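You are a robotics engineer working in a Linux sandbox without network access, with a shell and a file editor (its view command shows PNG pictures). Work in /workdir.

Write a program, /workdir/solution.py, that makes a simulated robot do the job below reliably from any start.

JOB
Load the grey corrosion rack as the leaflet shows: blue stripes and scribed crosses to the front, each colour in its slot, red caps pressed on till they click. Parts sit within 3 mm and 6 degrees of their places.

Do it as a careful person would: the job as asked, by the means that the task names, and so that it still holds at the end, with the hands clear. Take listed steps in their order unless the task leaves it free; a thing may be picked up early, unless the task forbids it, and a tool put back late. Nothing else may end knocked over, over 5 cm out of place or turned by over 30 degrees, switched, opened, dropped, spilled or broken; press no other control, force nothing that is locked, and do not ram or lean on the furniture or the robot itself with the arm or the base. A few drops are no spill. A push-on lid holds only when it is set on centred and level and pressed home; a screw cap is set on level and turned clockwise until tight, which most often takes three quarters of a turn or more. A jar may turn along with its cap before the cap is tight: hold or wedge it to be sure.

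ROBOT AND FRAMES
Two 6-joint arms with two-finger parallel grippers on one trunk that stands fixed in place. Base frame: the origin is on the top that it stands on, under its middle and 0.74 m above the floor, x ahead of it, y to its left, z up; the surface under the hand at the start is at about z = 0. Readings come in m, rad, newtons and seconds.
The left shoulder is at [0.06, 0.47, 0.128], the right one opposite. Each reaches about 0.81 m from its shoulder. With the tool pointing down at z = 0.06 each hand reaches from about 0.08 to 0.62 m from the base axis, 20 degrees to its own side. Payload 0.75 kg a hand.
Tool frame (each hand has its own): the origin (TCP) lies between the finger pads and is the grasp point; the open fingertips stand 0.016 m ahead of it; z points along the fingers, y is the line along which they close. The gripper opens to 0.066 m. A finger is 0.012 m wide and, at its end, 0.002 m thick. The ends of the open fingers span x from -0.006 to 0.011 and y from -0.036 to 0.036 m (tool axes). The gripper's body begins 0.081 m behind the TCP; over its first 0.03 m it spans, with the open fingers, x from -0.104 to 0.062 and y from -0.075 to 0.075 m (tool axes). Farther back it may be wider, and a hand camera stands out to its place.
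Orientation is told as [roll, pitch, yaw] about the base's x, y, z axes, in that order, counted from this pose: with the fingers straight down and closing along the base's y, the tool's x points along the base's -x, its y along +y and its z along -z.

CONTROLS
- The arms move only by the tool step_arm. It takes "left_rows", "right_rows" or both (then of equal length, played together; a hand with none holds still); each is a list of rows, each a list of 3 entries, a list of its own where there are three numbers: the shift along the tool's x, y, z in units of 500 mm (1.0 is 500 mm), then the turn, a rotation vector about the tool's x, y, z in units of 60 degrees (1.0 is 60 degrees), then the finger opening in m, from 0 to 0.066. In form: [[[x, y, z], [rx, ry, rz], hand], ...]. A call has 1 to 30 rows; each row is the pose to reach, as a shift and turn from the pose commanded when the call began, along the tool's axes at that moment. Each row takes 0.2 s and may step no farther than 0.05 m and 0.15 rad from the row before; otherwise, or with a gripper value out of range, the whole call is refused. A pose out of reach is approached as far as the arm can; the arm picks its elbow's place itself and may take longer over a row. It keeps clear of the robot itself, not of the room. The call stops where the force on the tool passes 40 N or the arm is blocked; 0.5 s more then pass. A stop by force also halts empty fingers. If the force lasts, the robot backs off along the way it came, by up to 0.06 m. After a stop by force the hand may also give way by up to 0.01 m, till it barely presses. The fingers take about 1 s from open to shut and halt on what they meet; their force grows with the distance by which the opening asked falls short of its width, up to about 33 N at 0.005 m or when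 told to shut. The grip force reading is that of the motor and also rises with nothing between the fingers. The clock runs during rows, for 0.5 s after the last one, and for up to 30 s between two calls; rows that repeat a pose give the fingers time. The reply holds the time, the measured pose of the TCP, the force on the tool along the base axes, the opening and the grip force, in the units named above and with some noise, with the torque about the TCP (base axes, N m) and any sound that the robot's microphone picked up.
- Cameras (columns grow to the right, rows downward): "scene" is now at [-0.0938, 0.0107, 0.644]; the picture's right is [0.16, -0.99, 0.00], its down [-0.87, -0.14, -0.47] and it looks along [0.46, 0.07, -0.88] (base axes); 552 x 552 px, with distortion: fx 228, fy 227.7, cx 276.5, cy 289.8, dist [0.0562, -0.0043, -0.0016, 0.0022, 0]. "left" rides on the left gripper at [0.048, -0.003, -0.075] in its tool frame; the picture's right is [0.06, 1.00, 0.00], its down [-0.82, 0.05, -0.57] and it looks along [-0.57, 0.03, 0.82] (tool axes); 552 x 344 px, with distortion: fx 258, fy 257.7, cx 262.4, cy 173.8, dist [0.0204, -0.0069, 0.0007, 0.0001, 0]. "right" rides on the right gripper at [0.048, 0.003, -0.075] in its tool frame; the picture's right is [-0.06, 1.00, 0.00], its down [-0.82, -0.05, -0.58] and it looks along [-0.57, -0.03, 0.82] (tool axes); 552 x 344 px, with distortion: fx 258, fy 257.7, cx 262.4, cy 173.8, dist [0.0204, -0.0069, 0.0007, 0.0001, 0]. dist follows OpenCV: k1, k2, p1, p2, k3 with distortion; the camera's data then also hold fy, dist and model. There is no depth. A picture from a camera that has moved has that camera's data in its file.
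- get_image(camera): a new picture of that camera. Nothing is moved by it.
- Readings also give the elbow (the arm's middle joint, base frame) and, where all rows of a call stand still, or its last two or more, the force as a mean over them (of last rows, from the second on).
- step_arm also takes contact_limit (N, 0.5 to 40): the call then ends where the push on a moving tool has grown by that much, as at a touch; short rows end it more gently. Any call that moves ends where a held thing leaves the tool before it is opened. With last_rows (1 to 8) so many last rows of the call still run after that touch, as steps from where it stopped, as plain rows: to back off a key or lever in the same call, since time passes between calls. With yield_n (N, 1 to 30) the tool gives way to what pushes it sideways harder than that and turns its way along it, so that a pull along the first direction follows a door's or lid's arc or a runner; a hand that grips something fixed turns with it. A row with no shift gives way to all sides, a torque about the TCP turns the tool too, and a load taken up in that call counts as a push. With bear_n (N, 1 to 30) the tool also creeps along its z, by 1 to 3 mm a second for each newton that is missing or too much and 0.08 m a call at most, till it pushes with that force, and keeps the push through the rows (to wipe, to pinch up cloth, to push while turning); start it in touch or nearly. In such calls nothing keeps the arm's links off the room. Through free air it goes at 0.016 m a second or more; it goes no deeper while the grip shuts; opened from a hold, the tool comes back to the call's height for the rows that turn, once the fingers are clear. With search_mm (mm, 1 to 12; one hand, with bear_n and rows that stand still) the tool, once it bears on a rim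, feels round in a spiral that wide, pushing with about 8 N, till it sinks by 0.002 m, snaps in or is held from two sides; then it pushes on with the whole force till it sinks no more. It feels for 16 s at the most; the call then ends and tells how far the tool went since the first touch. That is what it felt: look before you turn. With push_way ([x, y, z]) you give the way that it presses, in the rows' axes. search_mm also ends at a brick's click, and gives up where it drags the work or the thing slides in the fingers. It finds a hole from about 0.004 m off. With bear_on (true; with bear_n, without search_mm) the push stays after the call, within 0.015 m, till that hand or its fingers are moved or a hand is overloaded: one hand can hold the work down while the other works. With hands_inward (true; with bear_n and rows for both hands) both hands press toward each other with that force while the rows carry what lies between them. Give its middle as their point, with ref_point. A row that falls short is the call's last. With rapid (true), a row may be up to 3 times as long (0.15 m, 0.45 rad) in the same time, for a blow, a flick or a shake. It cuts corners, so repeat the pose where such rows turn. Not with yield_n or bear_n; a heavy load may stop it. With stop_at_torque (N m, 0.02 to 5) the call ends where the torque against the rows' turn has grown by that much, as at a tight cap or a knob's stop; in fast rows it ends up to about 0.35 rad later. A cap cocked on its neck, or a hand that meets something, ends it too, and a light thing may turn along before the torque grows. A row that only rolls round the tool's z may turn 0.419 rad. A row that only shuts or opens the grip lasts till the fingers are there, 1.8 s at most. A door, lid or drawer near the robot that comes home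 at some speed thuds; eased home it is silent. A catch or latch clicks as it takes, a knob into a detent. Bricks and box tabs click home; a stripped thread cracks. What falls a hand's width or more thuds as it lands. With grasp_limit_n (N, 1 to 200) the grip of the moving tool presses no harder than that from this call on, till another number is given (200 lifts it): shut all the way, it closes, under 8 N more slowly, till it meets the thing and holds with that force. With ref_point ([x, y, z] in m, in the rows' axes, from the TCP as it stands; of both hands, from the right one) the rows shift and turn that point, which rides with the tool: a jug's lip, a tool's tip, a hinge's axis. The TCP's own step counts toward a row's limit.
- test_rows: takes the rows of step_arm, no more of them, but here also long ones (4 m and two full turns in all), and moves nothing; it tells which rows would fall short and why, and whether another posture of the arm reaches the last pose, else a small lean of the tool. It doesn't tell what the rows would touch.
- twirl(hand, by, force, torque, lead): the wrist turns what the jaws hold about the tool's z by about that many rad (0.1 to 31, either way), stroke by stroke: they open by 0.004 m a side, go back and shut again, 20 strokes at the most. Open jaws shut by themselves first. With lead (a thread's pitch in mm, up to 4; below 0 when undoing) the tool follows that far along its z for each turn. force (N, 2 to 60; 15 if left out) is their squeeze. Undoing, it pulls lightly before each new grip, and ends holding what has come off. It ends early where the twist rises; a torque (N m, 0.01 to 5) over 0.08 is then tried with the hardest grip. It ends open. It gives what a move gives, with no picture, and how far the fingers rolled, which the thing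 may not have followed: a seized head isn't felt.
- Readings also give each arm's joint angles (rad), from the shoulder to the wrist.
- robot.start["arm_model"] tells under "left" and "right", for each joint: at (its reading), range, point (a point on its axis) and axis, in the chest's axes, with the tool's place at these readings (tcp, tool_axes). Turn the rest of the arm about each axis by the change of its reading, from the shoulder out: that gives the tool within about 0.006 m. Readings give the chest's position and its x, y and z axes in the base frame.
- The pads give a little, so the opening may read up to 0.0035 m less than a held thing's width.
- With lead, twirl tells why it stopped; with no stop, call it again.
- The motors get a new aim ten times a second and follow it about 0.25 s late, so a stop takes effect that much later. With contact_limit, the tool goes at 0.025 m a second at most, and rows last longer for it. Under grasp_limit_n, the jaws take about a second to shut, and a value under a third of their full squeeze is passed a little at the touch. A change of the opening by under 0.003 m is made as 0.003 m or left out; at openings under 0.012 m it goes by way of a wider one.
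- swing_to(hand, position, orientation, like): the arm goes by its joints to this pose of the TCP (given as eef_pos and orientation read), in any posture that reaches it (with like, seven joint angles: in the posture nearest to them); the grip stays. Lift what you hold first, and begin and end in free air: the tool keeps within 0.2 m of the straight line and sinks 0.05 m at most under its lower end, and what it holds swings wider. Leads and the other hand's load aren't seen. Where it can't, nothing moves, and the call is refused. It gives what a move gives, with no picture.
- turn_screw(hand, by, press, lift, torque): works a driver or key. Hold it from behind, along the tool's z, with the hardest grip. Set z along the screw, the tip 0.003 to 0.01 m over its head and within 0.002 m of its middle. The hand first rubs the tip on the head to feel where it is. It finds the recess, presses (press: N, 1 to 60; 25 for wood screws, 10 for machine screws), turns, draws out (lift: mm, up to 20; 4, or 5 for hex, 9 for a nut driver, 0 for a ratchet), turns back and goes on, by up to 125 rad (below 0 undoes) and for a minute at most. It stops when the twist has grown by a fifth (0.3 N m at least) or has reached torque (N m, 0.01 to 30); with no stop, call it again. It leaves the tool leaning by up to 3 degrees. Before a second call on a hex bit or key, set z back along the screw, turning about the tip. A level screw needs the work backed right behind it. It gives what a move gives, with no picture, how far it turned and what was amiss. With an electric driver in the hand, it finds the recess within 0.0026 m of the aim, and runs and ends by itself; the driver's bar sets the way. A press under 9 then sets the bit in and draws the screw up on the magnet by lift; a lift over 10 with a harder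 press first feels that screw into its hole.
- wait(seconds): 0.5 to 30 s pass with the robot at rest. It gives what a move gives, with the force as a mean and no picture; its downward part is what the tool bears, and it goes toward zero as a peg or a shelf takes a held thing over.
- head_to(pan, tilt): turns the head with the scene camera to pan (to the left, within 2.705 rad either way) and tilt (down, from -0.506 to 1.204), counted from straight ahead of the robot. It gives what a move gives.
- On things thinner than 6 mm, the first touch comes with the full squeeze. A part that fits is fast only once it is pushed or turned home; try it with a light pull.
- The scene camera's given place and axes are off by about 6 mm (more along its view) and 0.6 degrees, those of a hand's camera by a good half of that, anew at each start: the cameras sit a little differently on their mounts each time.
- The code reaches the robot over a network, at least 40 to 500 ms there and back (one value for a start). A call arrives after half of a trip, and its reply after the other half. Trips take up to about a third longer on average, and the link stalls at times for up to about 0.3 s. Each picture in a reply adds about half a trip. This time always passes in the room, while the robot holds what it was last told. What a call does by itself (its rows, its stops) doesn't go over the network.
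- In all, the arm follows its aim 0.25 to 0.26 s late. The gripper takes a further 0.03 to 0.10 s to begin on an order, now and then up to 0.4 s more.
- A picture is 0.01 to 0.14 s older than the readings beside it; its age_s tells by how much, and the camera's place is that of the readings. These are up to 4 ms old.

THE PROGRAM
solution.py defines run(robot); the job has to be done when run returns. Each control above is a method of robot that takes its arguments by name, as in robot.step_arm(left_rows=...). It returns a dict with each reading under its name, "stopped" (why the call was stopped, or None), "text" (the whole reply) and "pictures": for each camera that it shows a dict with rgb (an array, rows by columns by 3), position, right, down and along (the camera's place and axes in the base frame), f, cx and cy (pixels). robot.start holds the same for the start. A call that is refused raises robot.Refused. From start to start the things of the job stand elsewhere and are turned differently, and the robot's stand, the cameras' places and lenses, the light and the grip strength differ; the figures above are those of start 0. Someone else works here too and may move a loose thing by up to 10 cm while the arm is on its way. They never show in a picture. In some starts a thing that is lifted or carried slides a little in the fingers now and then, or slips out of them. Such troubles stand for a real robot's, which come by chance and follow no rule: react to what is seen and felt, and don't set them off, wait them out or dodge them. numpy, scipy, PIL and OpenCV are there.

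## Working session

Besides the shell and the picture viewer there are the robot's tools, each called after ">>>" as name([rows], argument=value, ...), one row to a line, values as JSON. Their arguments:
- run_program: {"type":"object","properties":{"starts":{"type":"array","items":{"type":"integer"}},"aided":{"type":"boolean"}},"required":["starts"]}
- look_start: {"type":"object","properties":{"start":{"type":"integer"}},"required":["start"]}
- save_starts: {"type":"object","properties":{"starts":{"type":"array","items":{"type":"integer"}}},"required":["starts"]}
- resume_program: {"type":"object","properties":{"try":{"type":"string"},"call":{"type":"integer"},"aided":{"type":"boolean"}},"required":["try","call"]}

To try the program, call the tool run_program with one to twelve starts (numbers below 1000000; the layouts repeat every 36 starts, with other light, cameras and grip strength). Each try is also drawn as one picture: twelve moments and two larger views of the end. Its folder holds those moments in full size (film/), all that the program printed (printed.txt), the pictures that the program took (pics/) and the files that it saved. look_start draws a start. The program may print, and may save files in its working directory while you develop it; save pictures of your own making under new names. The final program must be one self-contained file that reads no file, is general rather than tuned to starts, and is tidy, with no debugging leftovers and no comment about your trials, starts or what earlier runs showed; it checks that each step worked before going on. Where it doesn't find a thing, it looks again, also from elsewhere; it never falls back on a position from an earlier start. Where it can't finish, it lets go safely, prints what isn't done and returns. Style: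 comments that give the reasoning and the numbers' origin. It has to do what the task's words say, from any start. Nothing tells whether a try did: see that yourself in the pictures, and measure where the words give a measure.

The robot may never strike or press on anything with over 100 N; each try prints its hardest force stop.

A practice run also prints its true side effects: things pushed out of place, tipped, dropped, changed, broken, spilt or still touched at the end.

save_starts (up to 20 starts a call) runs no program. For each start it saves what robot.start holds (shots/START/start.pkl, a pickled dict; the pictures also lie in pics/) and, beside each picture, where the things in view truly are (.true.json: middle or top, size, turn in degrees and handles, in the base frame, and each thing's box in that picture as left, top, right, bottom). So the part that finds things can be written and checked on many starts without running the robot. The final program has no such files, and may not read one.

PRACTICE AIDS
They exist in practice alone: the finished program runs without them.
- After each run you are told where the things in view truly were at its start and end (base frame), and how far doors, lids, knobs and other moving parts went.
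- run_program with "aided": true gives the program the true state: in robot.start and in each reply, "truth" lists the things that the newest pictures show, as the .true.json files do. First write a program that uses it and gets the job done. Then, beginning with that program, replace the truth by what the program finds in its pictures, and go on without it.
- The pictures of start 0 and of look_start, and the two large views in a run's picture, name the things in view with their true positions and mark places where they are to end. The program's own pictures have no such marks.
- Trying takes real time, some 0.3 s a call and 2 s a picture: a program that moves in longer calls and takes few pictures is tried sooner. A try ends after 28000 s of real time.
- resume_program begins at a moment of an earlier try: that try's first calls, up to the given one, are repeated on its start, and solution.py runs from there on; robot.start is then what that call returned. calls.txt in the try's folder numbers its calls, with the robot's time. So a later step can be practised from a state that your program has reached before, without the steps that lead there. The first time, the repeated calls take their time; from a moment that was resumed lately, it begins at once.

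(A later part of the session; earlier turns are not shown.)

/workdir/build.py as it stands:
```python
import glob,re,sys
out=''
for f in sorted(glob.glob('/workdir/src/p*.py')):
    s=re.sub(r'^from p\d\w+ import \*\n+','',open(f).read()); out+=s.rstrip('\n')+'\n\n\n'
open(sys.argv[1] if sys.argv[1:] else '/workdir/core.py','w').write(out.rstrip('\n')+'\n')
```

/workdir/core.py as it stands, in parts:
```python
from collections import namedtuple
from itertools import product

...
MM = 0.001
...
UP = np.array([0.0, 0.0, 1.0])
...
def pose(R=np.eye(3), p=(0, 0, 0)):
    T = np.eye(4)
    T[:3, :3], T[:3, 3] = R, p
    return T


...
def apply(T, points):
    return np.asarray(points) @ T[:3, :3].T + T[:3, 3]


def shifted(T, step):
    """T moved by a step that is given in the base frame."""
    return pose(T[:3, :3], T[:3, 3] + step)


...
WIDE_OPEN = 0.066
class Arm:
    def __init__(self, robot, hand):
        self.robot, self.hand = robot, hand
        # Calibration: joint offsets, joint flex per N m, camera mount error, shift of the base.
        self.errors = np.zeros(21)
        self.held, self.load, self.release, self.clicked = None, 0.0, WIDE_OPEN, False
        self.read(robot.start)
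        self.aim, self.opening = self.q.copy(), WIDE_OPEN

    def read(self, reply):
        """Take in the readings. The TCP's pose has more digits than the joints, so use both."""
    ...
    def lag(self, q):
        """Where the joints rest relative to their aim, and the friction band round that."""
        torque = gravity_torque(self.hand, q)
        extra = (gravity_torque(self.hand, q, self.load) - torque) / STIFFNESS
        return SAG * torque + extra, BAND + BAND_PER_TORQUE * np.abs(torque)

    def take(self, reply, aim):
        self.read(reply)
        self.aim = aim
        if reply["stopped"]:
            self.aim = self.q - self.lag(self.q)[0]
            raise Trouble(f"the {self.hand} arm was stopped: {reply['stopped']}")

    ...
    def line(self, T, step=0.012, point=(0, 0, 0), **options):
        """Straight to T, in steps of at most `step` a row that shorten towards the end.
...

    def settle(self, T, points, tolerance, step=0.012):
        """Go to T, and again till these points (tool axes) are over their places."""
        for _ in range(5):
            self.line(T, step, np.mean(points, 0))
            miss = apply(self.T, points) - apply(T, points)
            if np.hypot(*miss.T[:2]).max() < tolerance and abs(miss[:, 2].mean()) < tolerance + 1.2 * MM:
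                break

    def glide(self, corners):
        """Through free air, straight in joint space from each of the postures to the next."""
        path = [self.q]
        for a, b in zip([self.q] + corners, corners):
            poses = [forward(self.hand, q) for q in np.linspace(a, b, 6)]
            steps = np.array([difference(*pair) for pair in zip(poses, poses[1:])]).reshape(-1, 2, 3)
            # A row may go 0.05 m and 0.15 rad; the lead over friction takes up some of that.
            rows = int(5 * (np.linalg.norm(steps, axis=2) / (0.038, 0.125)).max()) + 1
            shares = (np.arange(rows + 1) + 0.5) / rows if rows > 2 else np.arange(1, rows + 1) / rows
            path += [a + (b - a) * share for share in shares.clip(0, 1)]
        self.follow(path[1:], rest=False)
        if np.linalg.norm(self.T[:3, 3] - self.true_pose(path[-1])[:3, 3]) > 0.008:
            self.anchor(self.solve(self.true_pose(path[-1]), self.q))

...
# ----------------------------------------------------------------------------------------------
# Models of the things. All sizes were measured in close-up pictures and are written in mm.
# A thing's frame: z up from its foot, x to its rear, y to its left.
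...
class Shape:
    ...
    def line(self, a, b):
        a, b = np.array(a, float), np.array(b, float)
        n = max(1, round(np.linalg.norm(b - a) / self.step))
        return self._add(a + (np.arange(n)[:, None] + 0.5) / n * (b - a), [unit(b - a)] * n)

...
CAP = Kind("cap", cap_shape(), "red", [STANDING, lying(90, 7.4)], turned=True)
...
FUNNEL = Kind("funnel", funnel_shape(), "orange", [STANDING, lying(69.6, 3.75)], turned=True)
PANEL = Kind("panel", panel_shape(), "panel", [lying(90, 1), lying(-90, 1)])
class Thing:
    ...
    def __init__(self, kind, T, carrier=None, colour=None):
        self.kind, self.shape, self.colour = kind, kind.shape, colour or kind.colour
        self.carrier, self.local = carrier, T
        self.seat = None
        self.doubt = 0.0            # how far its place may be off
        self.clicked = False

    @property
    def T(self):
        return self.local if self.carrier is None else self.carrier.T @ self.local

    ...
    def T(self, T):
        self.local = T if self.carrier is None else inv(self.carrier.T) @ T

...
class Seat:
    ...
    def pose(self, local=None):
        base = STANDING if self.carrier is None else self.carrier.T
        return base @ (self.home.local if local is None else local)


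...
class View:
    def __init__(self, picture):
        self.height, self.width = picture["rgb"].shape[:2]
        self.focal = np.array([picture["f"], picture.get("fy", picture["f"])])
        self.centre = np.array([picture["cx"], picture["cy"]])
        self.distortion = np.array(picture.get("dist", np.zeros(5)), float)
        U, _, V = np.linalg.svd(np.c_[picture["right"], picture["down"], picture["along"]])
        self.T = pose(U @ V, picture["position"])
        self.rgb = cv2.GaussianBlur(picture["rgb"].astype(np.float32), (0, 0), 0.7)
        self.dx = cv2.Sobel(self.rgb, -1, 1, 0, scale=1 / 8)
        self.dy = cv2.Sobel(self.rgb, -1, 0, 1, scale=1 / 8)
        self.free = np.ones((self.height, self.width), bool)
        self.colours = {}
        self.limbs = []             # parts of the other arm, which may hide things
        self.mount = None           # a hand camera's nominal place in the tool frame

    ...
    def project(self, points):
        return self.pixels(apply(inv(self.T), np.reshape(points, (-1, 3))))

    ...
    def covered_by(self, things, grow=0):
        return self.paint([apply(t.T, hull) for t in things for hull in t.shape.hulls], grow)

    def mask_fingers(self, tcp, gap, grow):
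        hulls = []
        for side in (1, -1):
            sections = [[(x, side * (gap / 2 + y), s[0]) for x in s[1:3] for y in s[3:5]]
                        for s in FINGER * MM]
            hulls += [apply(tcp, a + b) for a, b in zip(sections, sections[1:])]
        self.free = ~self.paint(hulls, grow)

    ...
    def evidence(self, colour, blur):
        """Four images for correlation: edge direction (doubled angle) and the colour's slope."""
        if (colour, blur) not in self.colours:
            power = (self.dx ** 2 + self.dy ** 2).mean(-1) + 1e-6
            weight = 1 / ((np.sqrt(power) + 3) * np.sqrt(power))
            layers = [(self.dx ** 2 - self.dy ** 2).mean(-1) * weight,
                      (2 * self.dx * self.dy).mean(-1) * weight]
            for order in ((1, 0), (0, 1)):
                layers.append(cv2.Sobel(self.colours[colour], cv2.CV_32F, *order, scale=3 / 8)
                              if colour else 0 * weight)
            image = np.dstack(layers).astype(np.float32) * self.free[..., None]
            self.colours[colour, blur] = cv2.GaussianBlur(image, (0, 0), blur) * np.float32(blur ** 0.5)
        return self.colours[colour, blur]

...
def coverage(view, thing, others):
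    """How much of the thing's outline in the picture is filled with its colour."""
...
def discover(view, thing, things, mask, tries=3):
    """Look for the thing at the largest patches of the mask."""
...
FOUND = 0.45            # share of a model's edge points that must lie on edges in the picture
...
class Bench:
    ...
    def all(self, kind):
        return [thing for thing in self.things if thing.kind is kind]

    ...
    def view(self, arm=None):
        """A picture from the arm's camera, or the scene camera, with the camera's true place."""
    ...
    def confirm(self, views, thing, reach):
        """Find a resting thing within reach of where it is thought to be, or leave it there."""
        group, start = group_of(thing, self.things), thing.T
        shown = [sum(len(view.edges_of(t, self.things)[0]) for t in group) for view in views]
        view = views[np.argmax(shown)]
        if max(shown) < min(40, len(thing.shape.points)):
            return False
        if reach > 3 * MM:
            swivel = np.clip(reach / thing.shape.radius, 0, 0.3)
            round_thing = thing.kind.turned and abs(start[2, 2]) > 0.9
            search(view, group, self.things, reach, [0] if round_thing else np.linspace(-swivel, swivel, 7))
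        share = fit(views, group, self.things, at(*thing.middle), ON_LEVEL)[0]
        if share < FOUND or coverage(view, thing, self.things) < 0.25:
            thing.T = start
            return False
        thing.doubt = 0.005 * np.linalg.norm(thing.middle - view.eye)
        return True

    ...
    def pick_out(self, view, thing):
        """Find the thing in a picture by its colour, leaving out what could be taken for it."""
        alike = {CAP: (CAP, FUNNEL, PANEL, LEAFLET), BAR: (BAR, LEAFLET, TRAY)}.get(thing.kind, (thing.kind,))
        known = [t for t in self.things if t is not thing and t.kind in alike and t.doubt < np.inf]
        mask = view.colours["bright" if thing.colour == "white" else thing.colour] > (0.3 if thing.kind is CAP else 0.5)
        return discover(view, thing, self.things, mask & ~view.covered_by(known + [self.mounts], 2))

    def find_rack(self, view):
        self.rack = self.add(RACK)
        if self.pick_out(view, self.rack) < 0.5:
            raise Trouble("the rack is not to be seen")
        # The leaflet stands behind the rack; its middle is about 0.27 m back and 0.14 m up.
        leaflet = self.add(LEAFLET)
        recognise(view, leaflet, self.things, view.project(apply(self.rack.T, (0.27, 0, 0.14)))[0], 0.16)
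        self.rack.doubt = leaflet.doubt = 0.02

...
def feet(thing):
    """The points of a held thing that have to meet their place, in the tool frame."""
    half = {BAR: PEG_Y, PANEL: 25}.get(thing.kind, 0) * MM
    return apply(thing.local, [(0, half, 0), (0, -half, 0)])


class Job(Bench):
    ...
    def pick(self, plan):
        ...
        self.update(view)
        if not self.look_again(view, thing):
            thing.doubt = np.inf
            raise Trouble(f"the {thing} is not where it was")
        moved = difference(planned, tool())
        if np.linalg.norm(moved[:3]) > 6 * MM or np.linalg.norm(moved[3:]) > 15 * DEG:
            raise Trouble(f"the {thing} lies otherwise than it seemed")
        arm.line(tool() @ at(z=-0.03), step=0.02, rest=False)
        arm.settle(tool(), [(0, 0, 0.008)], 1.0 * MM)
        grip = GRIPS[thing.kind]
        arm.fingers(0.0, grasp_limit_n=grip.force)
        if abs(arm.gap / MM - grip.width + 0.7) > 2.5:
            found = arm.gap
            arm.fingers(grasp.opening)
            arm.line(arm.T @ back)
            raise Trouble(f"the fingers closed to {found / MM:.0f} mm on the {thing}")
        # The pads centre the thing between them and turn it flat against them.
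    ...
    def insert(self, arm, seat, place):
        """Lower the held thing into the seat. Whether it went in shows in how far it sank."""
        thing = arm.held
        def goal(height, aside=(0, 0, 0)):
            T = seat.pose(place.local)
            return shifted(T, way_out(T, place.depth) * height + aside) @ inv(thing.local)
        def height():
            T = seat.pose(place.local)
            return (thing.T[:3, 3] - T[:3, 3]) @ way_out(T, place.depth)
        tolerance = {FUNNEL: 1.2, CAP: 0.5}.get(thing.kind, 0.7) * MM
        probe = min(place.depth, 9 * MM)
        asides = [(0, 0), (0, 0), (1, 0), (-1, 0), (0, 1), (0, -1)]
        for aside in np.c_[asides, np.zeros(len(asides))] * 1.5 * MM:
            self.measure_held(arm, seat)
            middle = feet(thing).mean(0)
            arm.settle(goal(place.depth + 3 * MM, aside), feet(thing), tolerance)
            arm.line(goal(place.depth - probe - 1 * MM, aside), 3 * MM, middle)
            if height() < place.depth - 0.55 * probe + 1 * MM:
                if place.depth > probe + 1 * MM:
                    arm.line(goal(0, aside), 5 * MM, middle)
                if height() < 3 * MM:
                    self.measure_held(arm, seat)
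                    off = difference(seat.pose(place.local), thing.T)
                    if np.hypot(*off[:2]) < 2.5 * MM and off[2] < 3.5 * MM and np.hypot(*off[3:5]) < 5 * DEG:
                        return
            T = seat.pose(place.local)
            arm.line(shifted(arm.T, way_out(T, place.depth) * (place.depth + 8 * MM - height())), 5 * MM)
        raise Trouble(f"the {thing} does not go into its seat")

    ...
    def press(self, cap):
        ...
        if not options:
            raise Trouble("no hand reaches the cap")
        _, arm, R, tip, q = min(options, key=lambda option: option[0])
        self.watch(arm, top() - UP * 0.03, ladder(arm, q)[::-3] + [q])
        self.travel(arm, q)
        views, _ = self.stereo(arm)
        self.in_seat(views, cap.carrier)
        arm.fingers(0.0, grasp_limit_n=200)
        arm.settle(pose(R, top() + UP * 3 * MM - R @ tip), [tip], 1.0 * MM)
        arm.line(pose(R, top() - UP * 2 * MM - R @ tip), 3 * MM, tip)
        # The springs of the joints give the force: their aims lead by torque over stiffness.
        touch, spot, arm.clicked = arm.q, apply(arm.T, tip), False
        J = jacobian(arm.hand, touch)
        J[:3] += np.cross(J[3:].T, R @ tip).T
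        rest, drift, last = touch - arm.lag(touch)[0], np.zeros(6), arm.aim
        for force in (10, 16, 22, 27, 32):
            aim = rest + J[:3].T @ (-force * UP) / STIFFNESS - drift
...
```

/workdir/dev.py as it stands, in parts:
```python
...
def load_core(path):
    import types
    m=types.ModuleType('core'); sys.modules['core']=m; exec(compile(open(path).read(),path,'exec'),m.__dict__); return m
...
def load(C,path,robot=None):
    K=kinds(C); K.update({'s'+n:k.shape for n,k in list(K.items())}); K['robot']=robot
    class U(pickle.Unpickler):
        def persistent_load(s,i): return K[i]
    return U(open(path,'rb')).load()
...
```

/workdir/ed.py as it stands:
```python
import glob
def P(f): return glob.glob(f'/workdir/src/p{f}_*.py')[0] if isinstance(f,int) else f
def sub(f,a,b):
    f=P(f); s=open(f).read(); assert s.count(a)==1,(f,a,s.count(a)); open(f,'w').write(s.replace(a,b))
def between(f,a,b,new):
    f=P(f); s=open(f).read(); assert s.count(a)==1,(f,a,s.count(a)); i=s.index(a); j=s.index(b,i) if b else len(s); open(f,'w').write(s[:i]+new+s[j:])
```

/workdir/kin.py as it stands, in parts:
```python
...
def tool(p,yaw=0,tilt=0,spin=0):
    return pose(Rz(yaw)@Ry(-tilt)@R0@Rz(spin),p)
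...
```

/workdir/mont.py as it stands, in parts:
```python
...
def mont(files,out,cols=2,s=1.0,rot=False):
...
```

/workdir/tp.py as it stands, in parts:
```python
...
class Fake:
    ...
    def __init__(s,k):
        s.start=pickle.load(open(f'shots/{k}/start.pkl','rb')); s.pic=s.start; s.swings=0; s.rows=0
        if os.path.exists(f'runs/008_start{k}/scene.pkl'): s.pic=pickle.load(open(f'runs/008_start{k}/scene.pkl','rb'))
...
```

```bash
cd /workdir && cat mont.py && python mont.py v/a.png 2 0.62 0 runs/016_start0/ov/0059.jpg runs/016_start0/ov/0066.jpg runs/016_start0/ov/0067.jpg runs/016_start0/ov/0075.jpg runs/016_start0/ov/0076.jpg runs/016_start2/ov/005[3-7].jpg; for s in 1 2 3; do echo == $s; cut -c1-210 runs/016_start$s/trace.txt | grep -v '^ *File\|^    [a-z~^]' | awk '/survey cpu/{f=1} f' | head -50; done
```

```text
import sys,cv2,numpy as np
def mont(files,out,cols=2,s=1.0,rot=False):
    ims=[]
    for f in files:
        im=cv2.imread(f) if isinstance(f,str) else f
        if rot: im=im[::-1,::-1]
        im=cv2.resize(im,None,fx=s,fy=s,interpolation=cv2.INTER_CUBIC if s>=1 else cv2.INTER_AREA)
        if isinstance(f,str): cv2.putText(im,f.split('/')[-1][:-4],(4,14),0,0.45,(0,255,255),1)
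        ims.append(im)
    h=max(i.shape[0] for i in ims); w=max(i.shape[1] for i in ims)
    ims=[cv2.copyMakeBorder(i,0,h-i.shape[0],0,w-i.shape[1],0) for i in ims]
    while len(ims)%cols: ims.append(ims[0]*0)
    cv2.imwrite(out,np.vstack([np.hstack(ims[i:i+cols]) for i in range(0,len(ims),cols)]))
if __name__=='__main__':
    a=sys.argv; mont(a[5:],a[1],int(a[2]),float(a[3]),int(a[4]))
== 1
  52   96 survey cpu 11.6 [-4.9 10.7 -5.2  0.2  0.7  0.2]
  54  105       fit tube 1v 0.95 [-0.1 -0.4  0.   0.  -0.   0.2]
  54  105       fit funnel 1v 0.80 [-0.6  0.   0.  -0.  -0.   0. ]
  54  105    inspect tube -> True cpu 0.2
  56  107       fit tube 1v 0.95 [ 0.1  0.3  0.   0.  -0.   0.3]
  56  107       fit funnel 1v 0.82 [-0.7  0.5  0.  -0.  -0.   0. ]
  56  107    inspect tube -> True cpu 0.1
  56  107    choose cpu 0.5 
  56  107 MOVE right tube [ 368. -235.   10.] -> [428. 111.  23.] cost 1.6 (g1.3 pick 0.3 put 0.0) slant 45 cam low open 42 depth 28 q [ 1.   0.4  1.7 -0.7  1.5  2.2] [ 1.   0.8  1.   0.   0.6 -0.2]
  58  111         fingers 42 -> 42.0
  60  116       fit tray 1v 0.67 [ 1.3  1.  -0.   0.   0.   0.5]
  60  116       fit rod 1v 0.77 [1.2 4.3 0.1 0.  0.  0. ]
  60  116       fit tube 1v 0.84 [ 0.1  0.2  0.1 -0.   0.  -0.2]
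  60  116       fit tube 1v 0.84 [-0.4  0.5  0.3 -0.1  0.1 -0. ]
  60  116    look_again tube -> True cpu 0.0
  61  117         line [-1.   0.8 -0.7] 6mrad gap 42.0 ~
  62  119         line [0.1 0.9 1.3] 6mrad gap 42.0 
  63  121         fingers 0 -> 22.9
  64  123         line [-0.6 -0.1 -0.8] 7mrad gap 22.9 ~
  67  128       fit rack 2v 0.94 [-0.7  0.3  0.2 -0.1 -0.  -0.1]
  67  128       fit rack 1v 0.00 [ 0.  0. -0.  0.  0. -0.]
  67  128       fit rack 1v 0.94 [ 0.2 -0.1 -0.4 -0.1 -0.  -0. ]
  67  128       fit tube 2v 0.76 [-0.9  0.5  1.  -0.3  0.2  0.2]
  67  128    measure_held -> 0.76 cpu 0.2
  68  130         line [ 1.1  1.  -0.8] 3mrad gap 22.9 
  69  132         line [ 0.4  0.9 -1.8] 1mrad gap 22.9 
  70  133         line [-0.2  0.  -2.3] 5mrad gap 22.9 
  71  134         line [ 0.9  0.1 -1.3] 5mrad gap 22.9 
  72  136         line [ 0.7  0.8 -2. ] 2mrad gap 22.9 
  73  138         line [1.1 2.1 5.4] 12mrad gap 22.9 
  74  141         line [-0.1  1.2  1. ] 4mrad gap 22.9 
  76  141       fit rack 2v 0.83 [ 0.2  0.4  0.1 -0.  -0.   0.1]
  76  141       fit rack 2v 0.83 [ 0.2  0.4  0.1 -0.  -0.   0.1]
  76  141    measure_held -> the rack is not where it was cpu 0.3
  76  141 Traceback (most recent call last):
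         ~~~~~~^^^^^
                                            ~~~~~~~~~~~~~~~~~~~~^^
                 ~~~~~~~~~^^^^^^^^^^^^^^^^^^^^^^^^^^^^^^^^^^^^^^^^^^^^^^^^^^^^^^^^^^^^^^^^^^^^^^^^^^^^^^^
           ~^^^^^^^^
           ~^^^^^^^^
                        ~~~~~~~~~~~^^^^^
core.Trouble: the rack is not where it was

  76  141 done real 167 cpu 14 {'swing_to': [2.0, 2.0, 2.0], 'step_arm': [50.0, 131.0, 137.0], 'head_to': [1.0, 1.0, 1.0], 'wait': [1.0, 1.0, 1.0], 'get_image': [22.0, 20.0, 0.0]}
== 2
  51  112 survey cpu 13.0 [ 4.4  6.7 -4.8  0.7 -0.  -0.8]
  53  120       fit bar 1v 0.96 [ 0.1 -0.6  0.  -0.  -0.  -0. ]
  55  124       fit bar 1v 0.92 [ 0.2 -0.9  0.1  0.  -0.   0.1]
  55  124       fit bar 1v 0.92 [ 0.2 -0.9  0.1  0.  -0.   0.1]
  55  124       fit bar 1v 0.92 [ 0.2 -0.8  0.1  0.  -0.   0.1]
  57  128       fit bar 1v 0.95 [-0.4 -0.6  0.1 -0.  -0.   0. ]
  57  128    inspect bar -> False cpu 0.7
  57  128    choose cpu 0.8 the bar is not to be found
  57  128 Traceback (most recent call last):
         ~~~~~~^^^^^
                                            ~~~~~~~~~~~~~~~~~~~~^^
                 ~~~~~~~~~^^^^^^^^^^^^^^^^^^^^^^^^^^^^^^^^^^^^^^^^^^^^^^^^^^^^^^^^^^^^^^
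                   ~~~~~~~~~~~^^^^^^^^^^^^^^^^^^^^^
           ~^^^^^^^^
core.Trouble: the bar is not to be found

  57  128 done real 140 cpu 14 {'swing_to': [2.0, 2.0, 2.0], 'step_arm': [35.0, 97.0, 123.0], 'head_to': [1.0, 1.0, 1.0], 'wait': [1.0, 2.0, 1.0], 'get_image': [18.0, 23.0, 0.0]}
== 3
  51  105 survey cpu 12.0 [-4.  11.9 -9.7 -0.2 -0.1 -0.4]
  53  113       fit bar 1v 0.56 [-0.4 -0.8  0.   0.  -0.  -0.1]
  55  116       fit bar 1v 0.52 [-0.2 -0.   0.1 -0.  -0.   0.1]
  55  116       fit bar 1v 0.52 [-0.2 -0.   0.1 -0.  -0.   0.1]
  55  116       fit bar 1v 0.51 [-0.6 -0.   0.1 -0.  -0.   0.2]
  57  120       fit bar 1v 0.56 [-0.4 -0.1  0.1  0.   0.  -0.1]
  57  120    inspect bar -> False cpu 0.7
  57  120    choose cpu 0.8 the bar is not to be found
  57  120 Traceback (most recent call last):
         ~~~~~~^^^^^
                                            ~~~~~~~~~~~~~~~~~~~~^^
                 ~~~~~~~~~^^^^^^^^^^^^^^^^^^^^^^^^^^^^^^^^^^^^^^^^^^^^^^^^^^^^^^^^^^^^^^
                   ~~~~~~~~~~~^^^^^^^^^^^^^^^^^^^^^
           ~^^^^^^^^
core.Trouble: the bar is not to be found

  57  120 done real 131 cpu 13 {'swing_to': [2.0, 2.0, 2.0], 'step_arm': [35.0, 94.0, 115.0], 'head_to': [1.0, 1.0, 1.0], 'wait': [1.0, 1.0, 1.0], 'get_image': [18.0, 20.0, 0.0]}
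```

View /workdir/v/a.png

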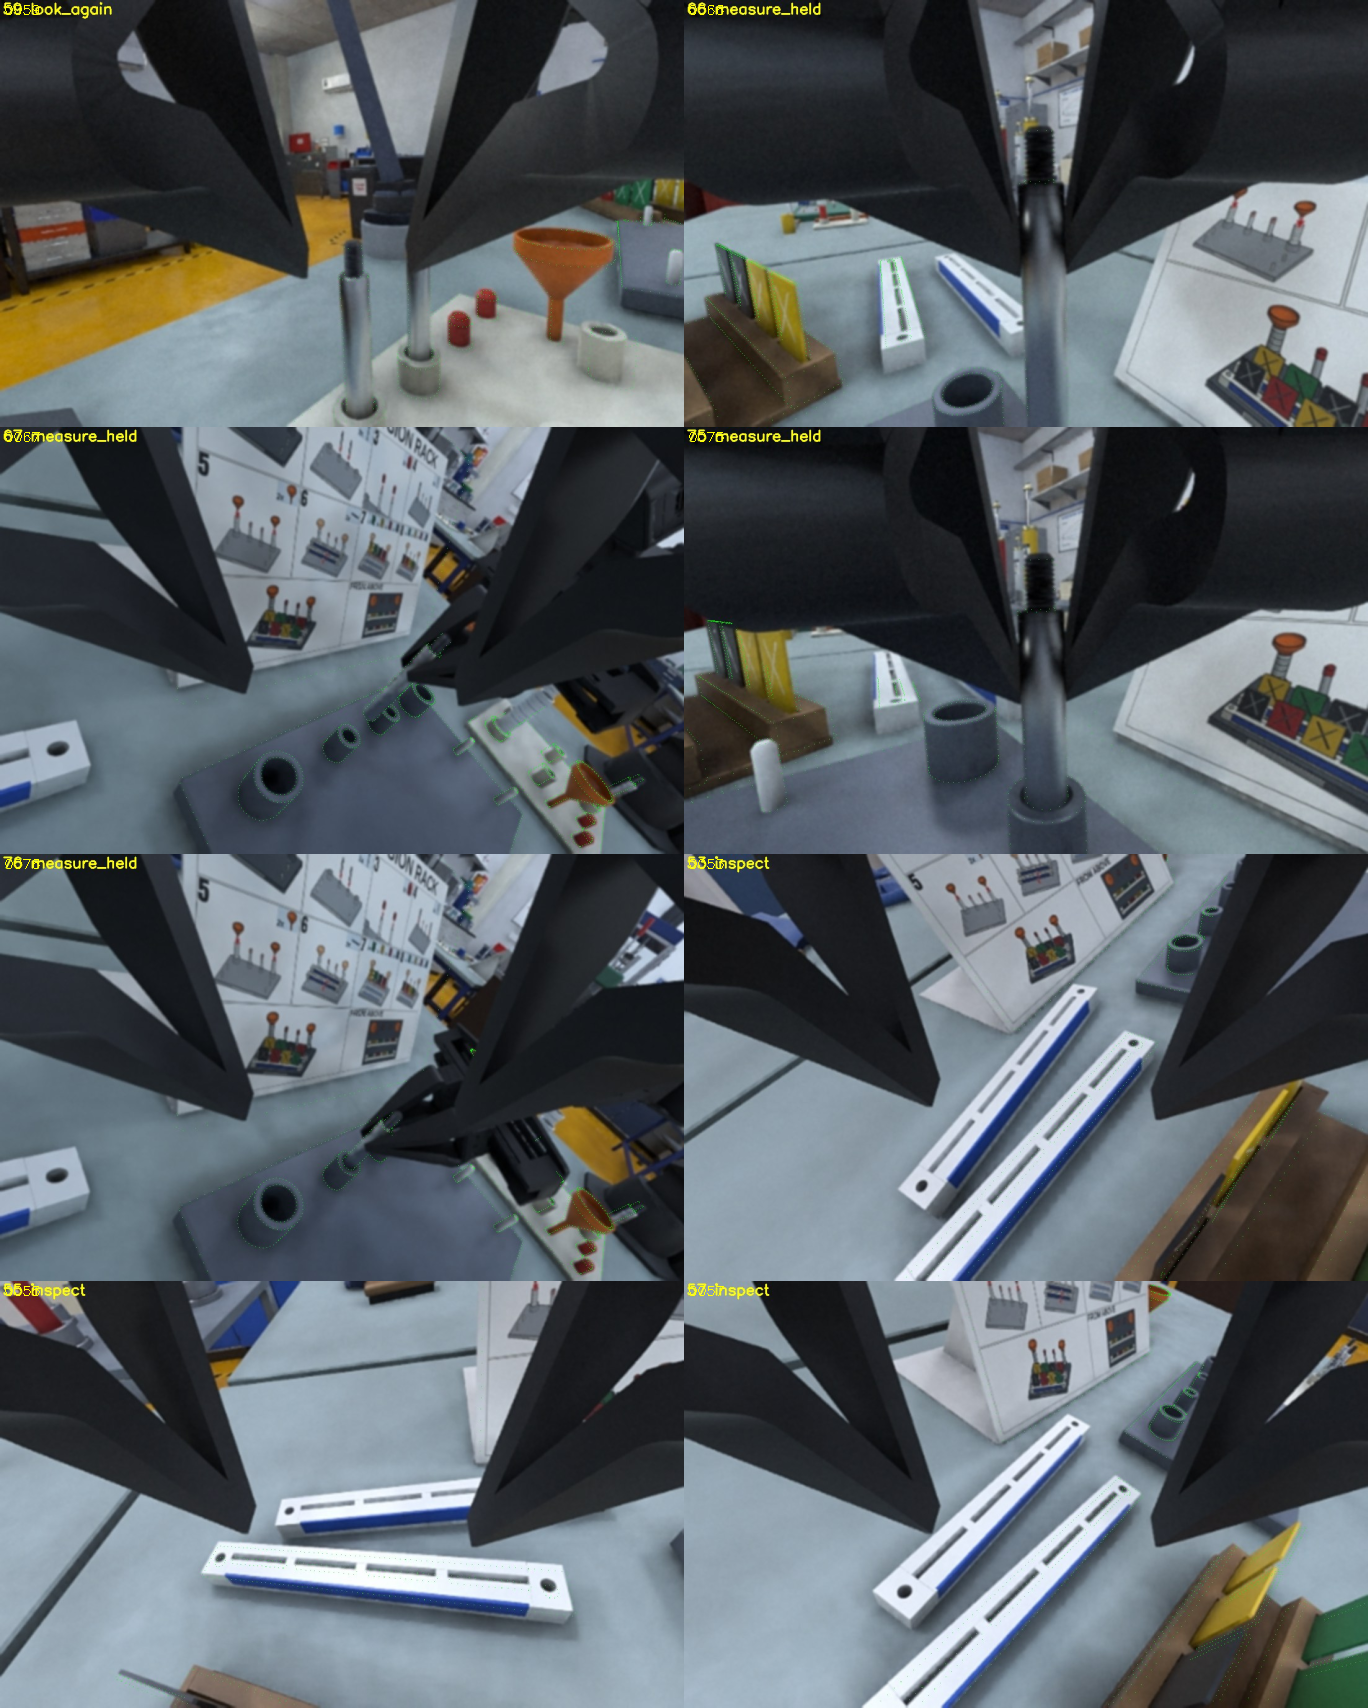

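```bash
cd /workdir && cat > lf.py <<'E'
from dev import *
from mont import mont
C=load_core('core.py'); ims=[]
class F:
    def __init__(s,k): s.start=pickle.load(open(f'shots/{k}/start.pkl','rb'))
    def get_image(s,camera): return s.start
for k in list(range(36))+[36,37,72,73]:
    try:
        j=C.Job(F(k)); v=j.view(); j.find_rack(v); L=j.all(C.LEAFLET)[0]
        y,z=np.meshgrid(np.linspace(.2,.02,170),np.linspace(.14,.0,130)); P=C.apply(L.T,np.c_[0*y.ravel(),y.ravel(),z.ravel()])
        uv=v.project(P).reshape(130,170,2).astype(np.float32)
        im=cv2.remap(j.robot.start['pictures']['scene']['rgb'][...,::-1].copy(),uv,None,cv2.INTER_CUBIC); cv2.putText(im,str(k),(2,14),0,.5,(0,0,255),1); ims.append(im)
    except Exception as e: print(k,e)
mont(ims,'v/a.png',8,1)
E
python lf.py
```

```text
(no output)
```

View /workdir/v/a.png

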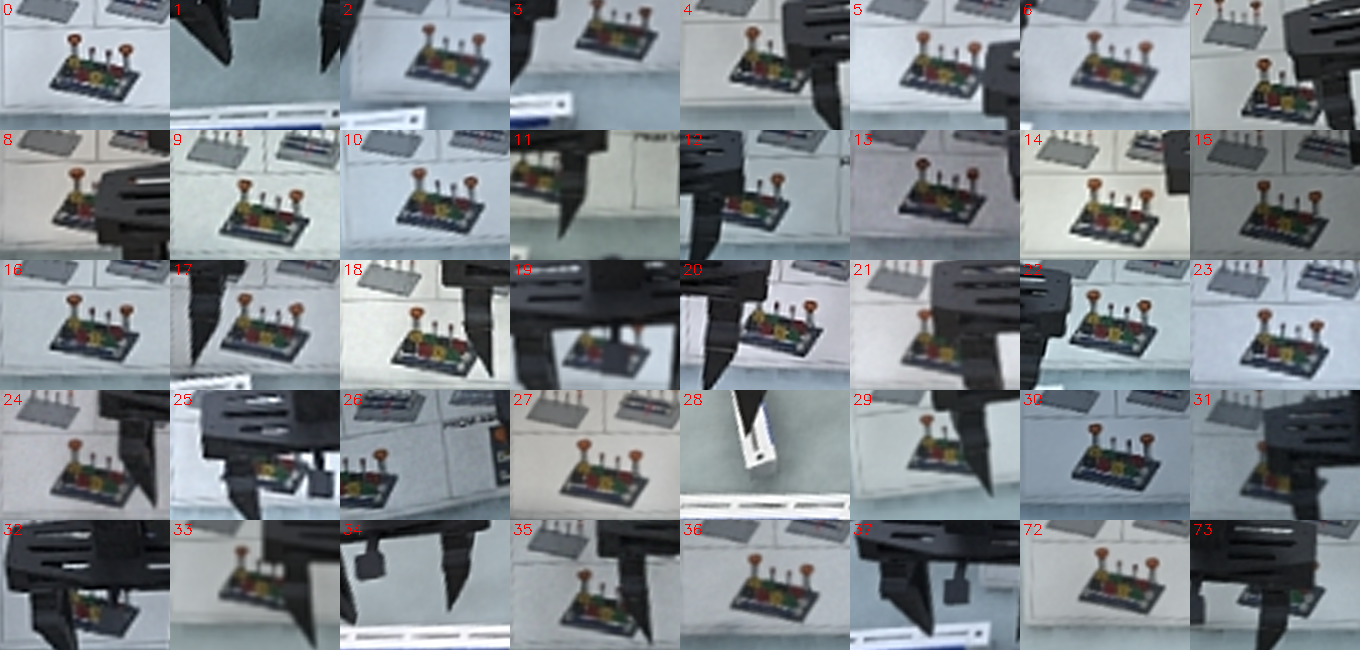

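```bash
cd /workdir
cat > e2.py <<'E'
from ed import *
sub(1,"from collections import namedtuple\n","from collections import Counter, namedtuple\nfrom copy import copy\n")
# arm
sub(2,"self.aim, self.opening = self.q.copy(), WIDE_OPEN","self.aim, self.opening, self.anchored = self.q.copy(), WIDE_OPEN, False")
sub(2,"""        self.aim = aim
        if reply["stopped"]:
            self.aim = self.q - self.lag(self.q)[0]
""","""        self.aim, self.anchored = aim, not reply["stopped"]
        if reply["stopped"]:
            self.aim = self.q - self.lag(self.q)[0]
""")
between(2,"    def settle(self","    def glide",'''    def settle(self, T, points, tolerance, slack):
        """Go to T, and again till these points (tool axes) are over their places. A height that
        is within the slack is kept, so that the coarse shoulder need not move once more."""
        rise = 0.0
        for attempt in range(5):
            self.line(shifted(T, UP * rise), point=np.mean(points, 0))
            miss = apply(self.T, points) - apply(T, points)
            level = abs(miss[:, 2].mean()) < slack
            if level and np.hypot(*miss.T[:2]).max() < tolerance * (1 + attempt / 4):
                break
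            rise = miss[:, 2].mean() * level

''')
# things
sub(3,"""        self.clicked = False

""","""        self.clicked = False
        self.seats = []             # those that it offers to other things

""")
# vision
sub(4,"        self.colours = {}\n","        self.colours, self.layers = {}, {}\n")
s=open(P(4)).read().replace("self.colours[colour, blur]","self.layers[colour, blur]").replace("(colour, blur) not in self.colours","(colour, blur) not in self.layers"); open(P(4),'w').write(s)
sub(4,"    def mask_fingers(",'''    def without(self, things):
        """This picture with the things blanked out."""
        view = copy(self)
        view.free, view.layers = self.free & ~self.covered_by(things, 1), {}
        return view

    def mask_fingers(''')
sub(7,"if share < FOUND or coverage(view, thing, self.things) < 0.25:","if share < FOUND or thing.kind in (CAP, FUNNEL, PANEL) and coverage(view, thing, self.things) < 0.25:")
between(7,"        known = [t for t in self.things if t is not thing and t.kind in alike","    def find_rack",'''        known = [t for t in self.things if t is not thing and t.kind in alike]
        mask = view.colours["bright" if thing.colour == "white" else thing.colour] > (0.3 if thing.kind is CAP else 0.5)
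        return discover(view.without(known), thing, self.things, mask & ~view.covered_by(known + [self.mounts], 2))

''')
sub(8,"arm.settle(tool(), [(0, 0, 0.008)], 1.0 * MM)","arm.settle(tool(), [(0, 0, 0.008)], 1.0 * MM, 1.8 * MM)")
sub(8,"arm.settle(goal(place.depth + 3 * MM, aside), feet(thing), tolerance)","arm.settle(goal(place.depth + 4.5 * MM, aside), feet(thing), tolerance, 2.5 * MM)")
sub(8,"arm.settle(pose(R, top() + UP * 3 * MM - R @ tip), [tip], 1.0 * MM)","arm.settle(pose(R, top() + UP * 4 * MM - R @ tip), [tip], 1.0 * MM, 2.5 * MM)")
E
python e2.py && python build.py && (python tp.py 0 1 2 3 4 5 6 7 8 9 10 11 12 13 14 15 16 17 > v/tp0.txt 2>&1 &) ; python tp.py 18 19 20 21 22 23 24 25 26 27 28 29 30 31 32 33 34 35 > v/tp1.txt 2>&1; sleep 20; cat v/tp0.txt v/tp1.txt | sed 's/pan//g; s/Trouble//g' | cut -c1-330
```

```text
0 min score 0.8 rodR2 rodR1 capL4 capR3 tubL3 tubR1 funL1 funR1 barL3 barL1 L2 L0 L1 L2 L0 L0 L0 L0 cpu 7+16 swings 0 rows 1469
1 min score 0.9 rodR1 rodR0 capR3 capR7 tubR2 tubR0 funR3 funR0 barL3 barL1 L3 L1 R1 L2 L1 L0 L0 L0 cpu 7+13 swings 0 rows 1435
2 min score 0.9 rodR0 rodR0 capR2 capR1 tubR1 tubR0 funR1 funR2 barL4 barL1 L3 L1 L1 L2 L1 L0 L0 L0 cpu 7+13 swings 0 rows 1440
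3 min score 0.9 rodR0 rodR0 capR7 capR7 tubR1 tubR0 funR1 funR2 [bars: ('no hand can bring a bar to its seat')] [els: AttributeError("'Job' object has no attribute 'bars'")] cpu 6+24 swings 0 rows 744
4 min score 1.1 [rods: ('no hand can bring a rod to its seat')] [caps: AttributeError("'Job' object has no attribute 'rods'")] [tubes: ('no hand can bring a tube to its seat')] [funnels: AttributeError("'Job' object has no attribute 'tubes'")] barL3 barL2 L5 L2 L1 L0 R3 L1 L0 L0 cpu 7+26 swings 0 rows 756
5 min score 0.8 rodR2 rodR1 capL3 capR7 tubL3 tubR0 funR5 funR1 barL3 barL1 L2 L1 L1 L2 L0 L0 L0 L0 cpu 7+13 swings 0 rows 1502
6 min score 0.9 rodR1 rodR0 capR3 capR6 tubR2 tubR0 funL2 funR1 barL3 barL1 L3 L1 L1 L2 L1 L0 L0 L0 cpu 7+13 swings 0 rows 1415
7 min score 0.8 rodR0 rodR0 capR2 capR7 tubR1 tubR0 funR1 [funnels: ('no hand can bring a funnel to its seat')] [bars: ('no hand can bring a bar to its seat')] [els: AttributeError("'Job' object has no attribute 'bars'")] cpu 7+32 swings 0 rows 587
8 min score 0.7 rodR2 rodR1 capR6 capR7 tubR0 tubL0 tubR0 funR1 funL1 funR1 barL3 barL2 L2 L0 L1 L2 L0 L0 L0 L0 cpu 6+12 swings 0 rows 1524
9 min score 0.9 rodR0 rodR0 capR9 capR9 tubR1 tubR0 funR1 funR0 [bars: ('no hand can bring a bar to its seat')] [els: AttributeError("'Job' object has no attribute 'bars'")] cpu 6+55 swings 0 rows 709
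10 min score 0.9 rodR2 rodR1 capL2 capR8 tubL3 tubR0 funL4 [funnels: ('the left arm has no free way')] barL3 barL1 L1 L0 L0 L1 L1 L0 L0 L0 cpu 7+22 swings 0 rows 1247
11 min score 0.8 rodR0 rodR0 capR7 [caps: ('no hand can bring a cap to its seat')] tubR1 tubR0 funR1 funR0 [bars: ('no hand can bring a bar to its seat')] [els: AttributeError("'Job' object has no attribute 'bars'")] cpu 6+38 swings 0 rows 659
12 min score 0.8 rodR0 rodR0 capR1 capR7 tubR1 tubR0 funR1 funR1 [bars: ('no hand can bring a bar to its seat')] [els: AttributeError("'Job' object has no attribute 'bars'")] cpu 5+7 swings 0 rows 727
13 min score 0.8 rodR0 rodR0 capR2 capR1 tubR1 tubR0 funR1 funR6 [funnels: ('the right arm has no free way')] [bars: ('no hand can bring a bar to its seat')] [els: AttributeError("'Job' object has no attribute 'bars'")] cpu 5+6 swings 0 rows 584
14 min score 1.1 rodL11 [rods: ('the left arm has no free way')] [caps: AttributeError("'Job' object has no attribute 'rods'")] [tubes: ('no hand can bring a tube to its seat')] [funnels: AttributeError("'Job' object has no attribute 'tubes'")] barR1 [bars: ('the left arm has no free way')] [els: AttributeError("'Job' object has
15 min score 0.0 rodR1 rodR0 capL2 capR7 tubR3 tubR0 funL2 [funnels: ('the left arm has no free way')] barL3 [bars: ('no hand can bring a bar to its seat')] [els: AttributeError("'Job' object has no attribute 'bars'")] cpu 6+25 swings 0 rows 609
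16 min score 0.0 rodR1 rodR0 capR6 capR7 tubR2 tubR0 funR2 [funnels: ('no hand can bring a funnel to its seat')] barL3 barL1 L2 L1 L1 L2 L1 L0 L0 L0 cpu 6+13 swings 0 rows 1367
17 min score 0.0 rodR0 rodR0 capR7 [caps: ('no hand can bring a cap to its seat')] tubR1 tubR0 funR2 [funnels: ('no hand can bring a funnel to its seat')] [bars: ('no hand can bring a bar to its seat')] [els: AttributeError("'Job' object has no attribute 'bars'")] cpu 4+54 swings 0 rows 574
18 min score 0.0 rodR1 rodR0 capR3 capR6 tubR2 tubR0 funR2 [funnels: ('no hand can bring a funnel to its seat')] barL3 barL1 L2 L1 L1 L2 L1 L0 L0 L0 cpu 6+13 swings 0 rows 1289
19 min score 0.0 rodR0 rodR0 capR7 capR7 tubR1 tubR0 funL0 [funnels: ('no hand can bring a funnel to its seat')] [bars: ('no hand can bring a bar to its seat')] [els: AttributeError("'Job' object has no attribute 'bars'")] cpu 5+8 swings 0 rows 563
20 min score 0.8 rodR0 rodR0 capR7 capR7 tubR1 tubR0 funR1 funR0 [bars: ('no hand can bring a bar to its seat')] [els: AttributeError("'Job' object has no attribute 'bars'")] cpu 7+34 swings 0 rows 714
21 min score 0.8 rodR0 rodR0 capR7 capR8 tubR0 tubR0 funR1 funR0 [bars: ('no hand can bring a bar to its seat')] [els: AttributeError("'Job' object has no attribute 'bars'")] cpu 7+20 swings 0 rows 755
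22 min score 0.0 rodR0 rodR0 capR7 [caps: ('no hand can bring a cap to its seat')] tubR1 tubR0 funR1 [funnels: ('no hand can bring a funnel to its seat')] [bars: ('no hand can bring a bar to its seat')] [els: AttributeError("'Job' object has no attribute 'bars'")] cpu 7+33 swings 0 rows 541
23 min score 0.8 rodR0 rodR0 capR7 [caps: ('no hand can bring a cap to its seat')] tubR1 tubR0 funR1 funR0 barL4 barL2 L4 L1 L1 L2 L1 L0 L0 L0 cpu 8+31 swings 0 rows 1301
24 min score 0.9 rodR0 rodR0 capR1 capR7 tubR1 tubR0 funL0 funR0 barL4 barL1 L4 L1 L1 L2 L1 L0 L0 L0 cpu 8+37 swings 0 rows 1335
25 min score 0.8 rodR0 rodR0 capR1 capR7 tubR1 tubR0 funL1 funR0 [bars: ('no hand can bring a bar to its seat')] [els: AttributeError("'Job' object has no attribute 'bars'")] cpu 6+6 swings 0 rows 647
26 min score 1.0 [rods: ('no hand can bring a rod to its seat')] [caps: AttributeError("'Job' object has no attribute 'rods'")] [tubes: ('no hand can bring a tube to its seat')] [funnels: AttributeError("'Job' object has no attribute 'tubes'")] barL5 barL3 L5 L2 R1 L0 R2 R1 L1 L0 cpu 6+13 swings 0 rows 829
27 min score 0.0 rodR0 rodR0 capR2 capR7 tubR1 tubR0 funL1 [funnels: ('no hand can bring a funnel to its seat')] [bars: ('no hand can bring a bar to its seat')] [els: AttributeError("'Job' object has no attribute 'bars'")] cpu 6+29 swings 0 rows 547
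28 min score 0.0 rodR1 rodR0 capR2 capR7 tubR2 tubR0 funL1 [funnels: ('no hand can bring a funnel to its seat')] barR3 [bars: ('no hand can bring a bar to its seat')] [els: AttributeError("'Job' object has no attribute 'bars'")] cpu 5+26 swings 0 rows 680
29 min score 0.6 [rods: ('no hand can bring a rod to its seat')] [caps: AttributeError("'Job' object has no attribute 'rods'")] [tubes: ('no hand can bring a tube to its seat')] [funnels: AttributeError("'Job' object has no attribute 'tubes'")] barL3 barR4 L5 L2 R1 L0 R1 R1 L1 L0 cpu 7+25 swings 0 rows 848
30 min score 0.8 rodR2 rodR1 capR6 capR7 tubL2 tubR0 funL0 funR1 barL3 barL2 L2 L0 L1 L2 L0 L0 L0 L0 cpu 6+18 swings 0 rows 1442
31 min score 0.7 rodR0 rodR0 capR7 capR7 tubR0 tubR0 funR1 funR6 [bars: ('no hand can bring a bar to its seat')] [els: AttributeError("'Job' object has no attribute 'bars'")] cpu 6+33 swings 0 rows 712
32 min score 0.9 rodR1 rodR0 capR3 capR9 tubR3 tubR0 funR3 funR0 barL3 barL1 L2 L1 L1 L2 L0 L0 L0 L0 cpu 6+32 swings 0 rows 1421
33 min score 0.0 rodR1 rodR0 capR7 capR7 tubR2 tubR0 funR2 funR0 barL3 [bars: ('no hand can bring a bar to its seat')] [els: AttributeError("'Job' object has no attribute 'bars'")] cpu 5+21 swings 0 rows 789
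34 min score 0.7 rodR0 rodR0 capR2 capR1 tubR1 tubR0 funR1 funR0 [bars: ('no hand can bring a bar to its seat')] [els: AttributeError("'Job' object has no attribute 'bars'")] cpu 6+6 swings 0 rows 647
35 min score 0.9 rodR0 rodR0 capR6 capR7 tubR1 tubR0 funL1 funR1 [bars: ('no hand can bring a bar to its seat')] [els: AttributeError("'Job' object has no attribute 'bars'")] cpu 6+12 swings 0 rows 673
```

```bash
cd /workdir && ls shots/3 shots/3/pics runs/008_start3 && python -c "
import json;d=json.load(open('shots/3/pics/000_scene.true.json'));print(str(d)[:700])"; ls -d runs/008*
```

```text
runs/008_start3:
calls.txt
film
film.png
pics
printed.txt
scene.pkl
solution.py

shots/3:
pics
start.pkl

shots/3/pics:
000_left.json
000_left.png
000_left.true.json
000_right.json
000_right.png
000_right.true.json
000_scene.json
000_scene.png
000_scene.true.json
{'time_s': 0.0, 'things': [{'name': 'slotted bar', 'centre': [0.411, 0.228, 0.011], 'size': [0.276, 0.032, 0.022], 'yaw': -87.0, 'tilt': 0, 'foot_top_z': [0.0, 0.022], 'box': [143, 292, 222, 319]}, {'name': 'slotted bar', 'centre': [0.507, 0.187, 0.011], 'size': [0.276, 0.032, 0.022], 'yaw': -87.0, 'tilt': 0, 'foot_top_z': [0.0, 0.022], 'box': [159, 272, 230, 297]}, {'name': 'scribed panel', 'centre': [0.248, 0.299, 0.051], 'size': [0.05, 0.002, 0.075], 'yaw': -69.0, 'tilt': 0, 'foot_top_z': [0.013, 0.088], 'box': [139, 334, 166, 352]}, {'name': 'scribed panel', 'centre': [0.188, 0.276, 0.051], 'size': [0.05, 0.002, 0.075], 'yaw': -69.0, 'tilt': 0, 'foot_top_z': [0.013, 0.088], 'box': [144, 
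runs/008_start0
runs/008_start1
runs/008_start10
runs/008_start11
runs/008_start2
runs/008_start3
runs/008_start4
runs/008_start5
runs/008_start6
runs/008_start7
runs/008_start8
runs/008_start9
```

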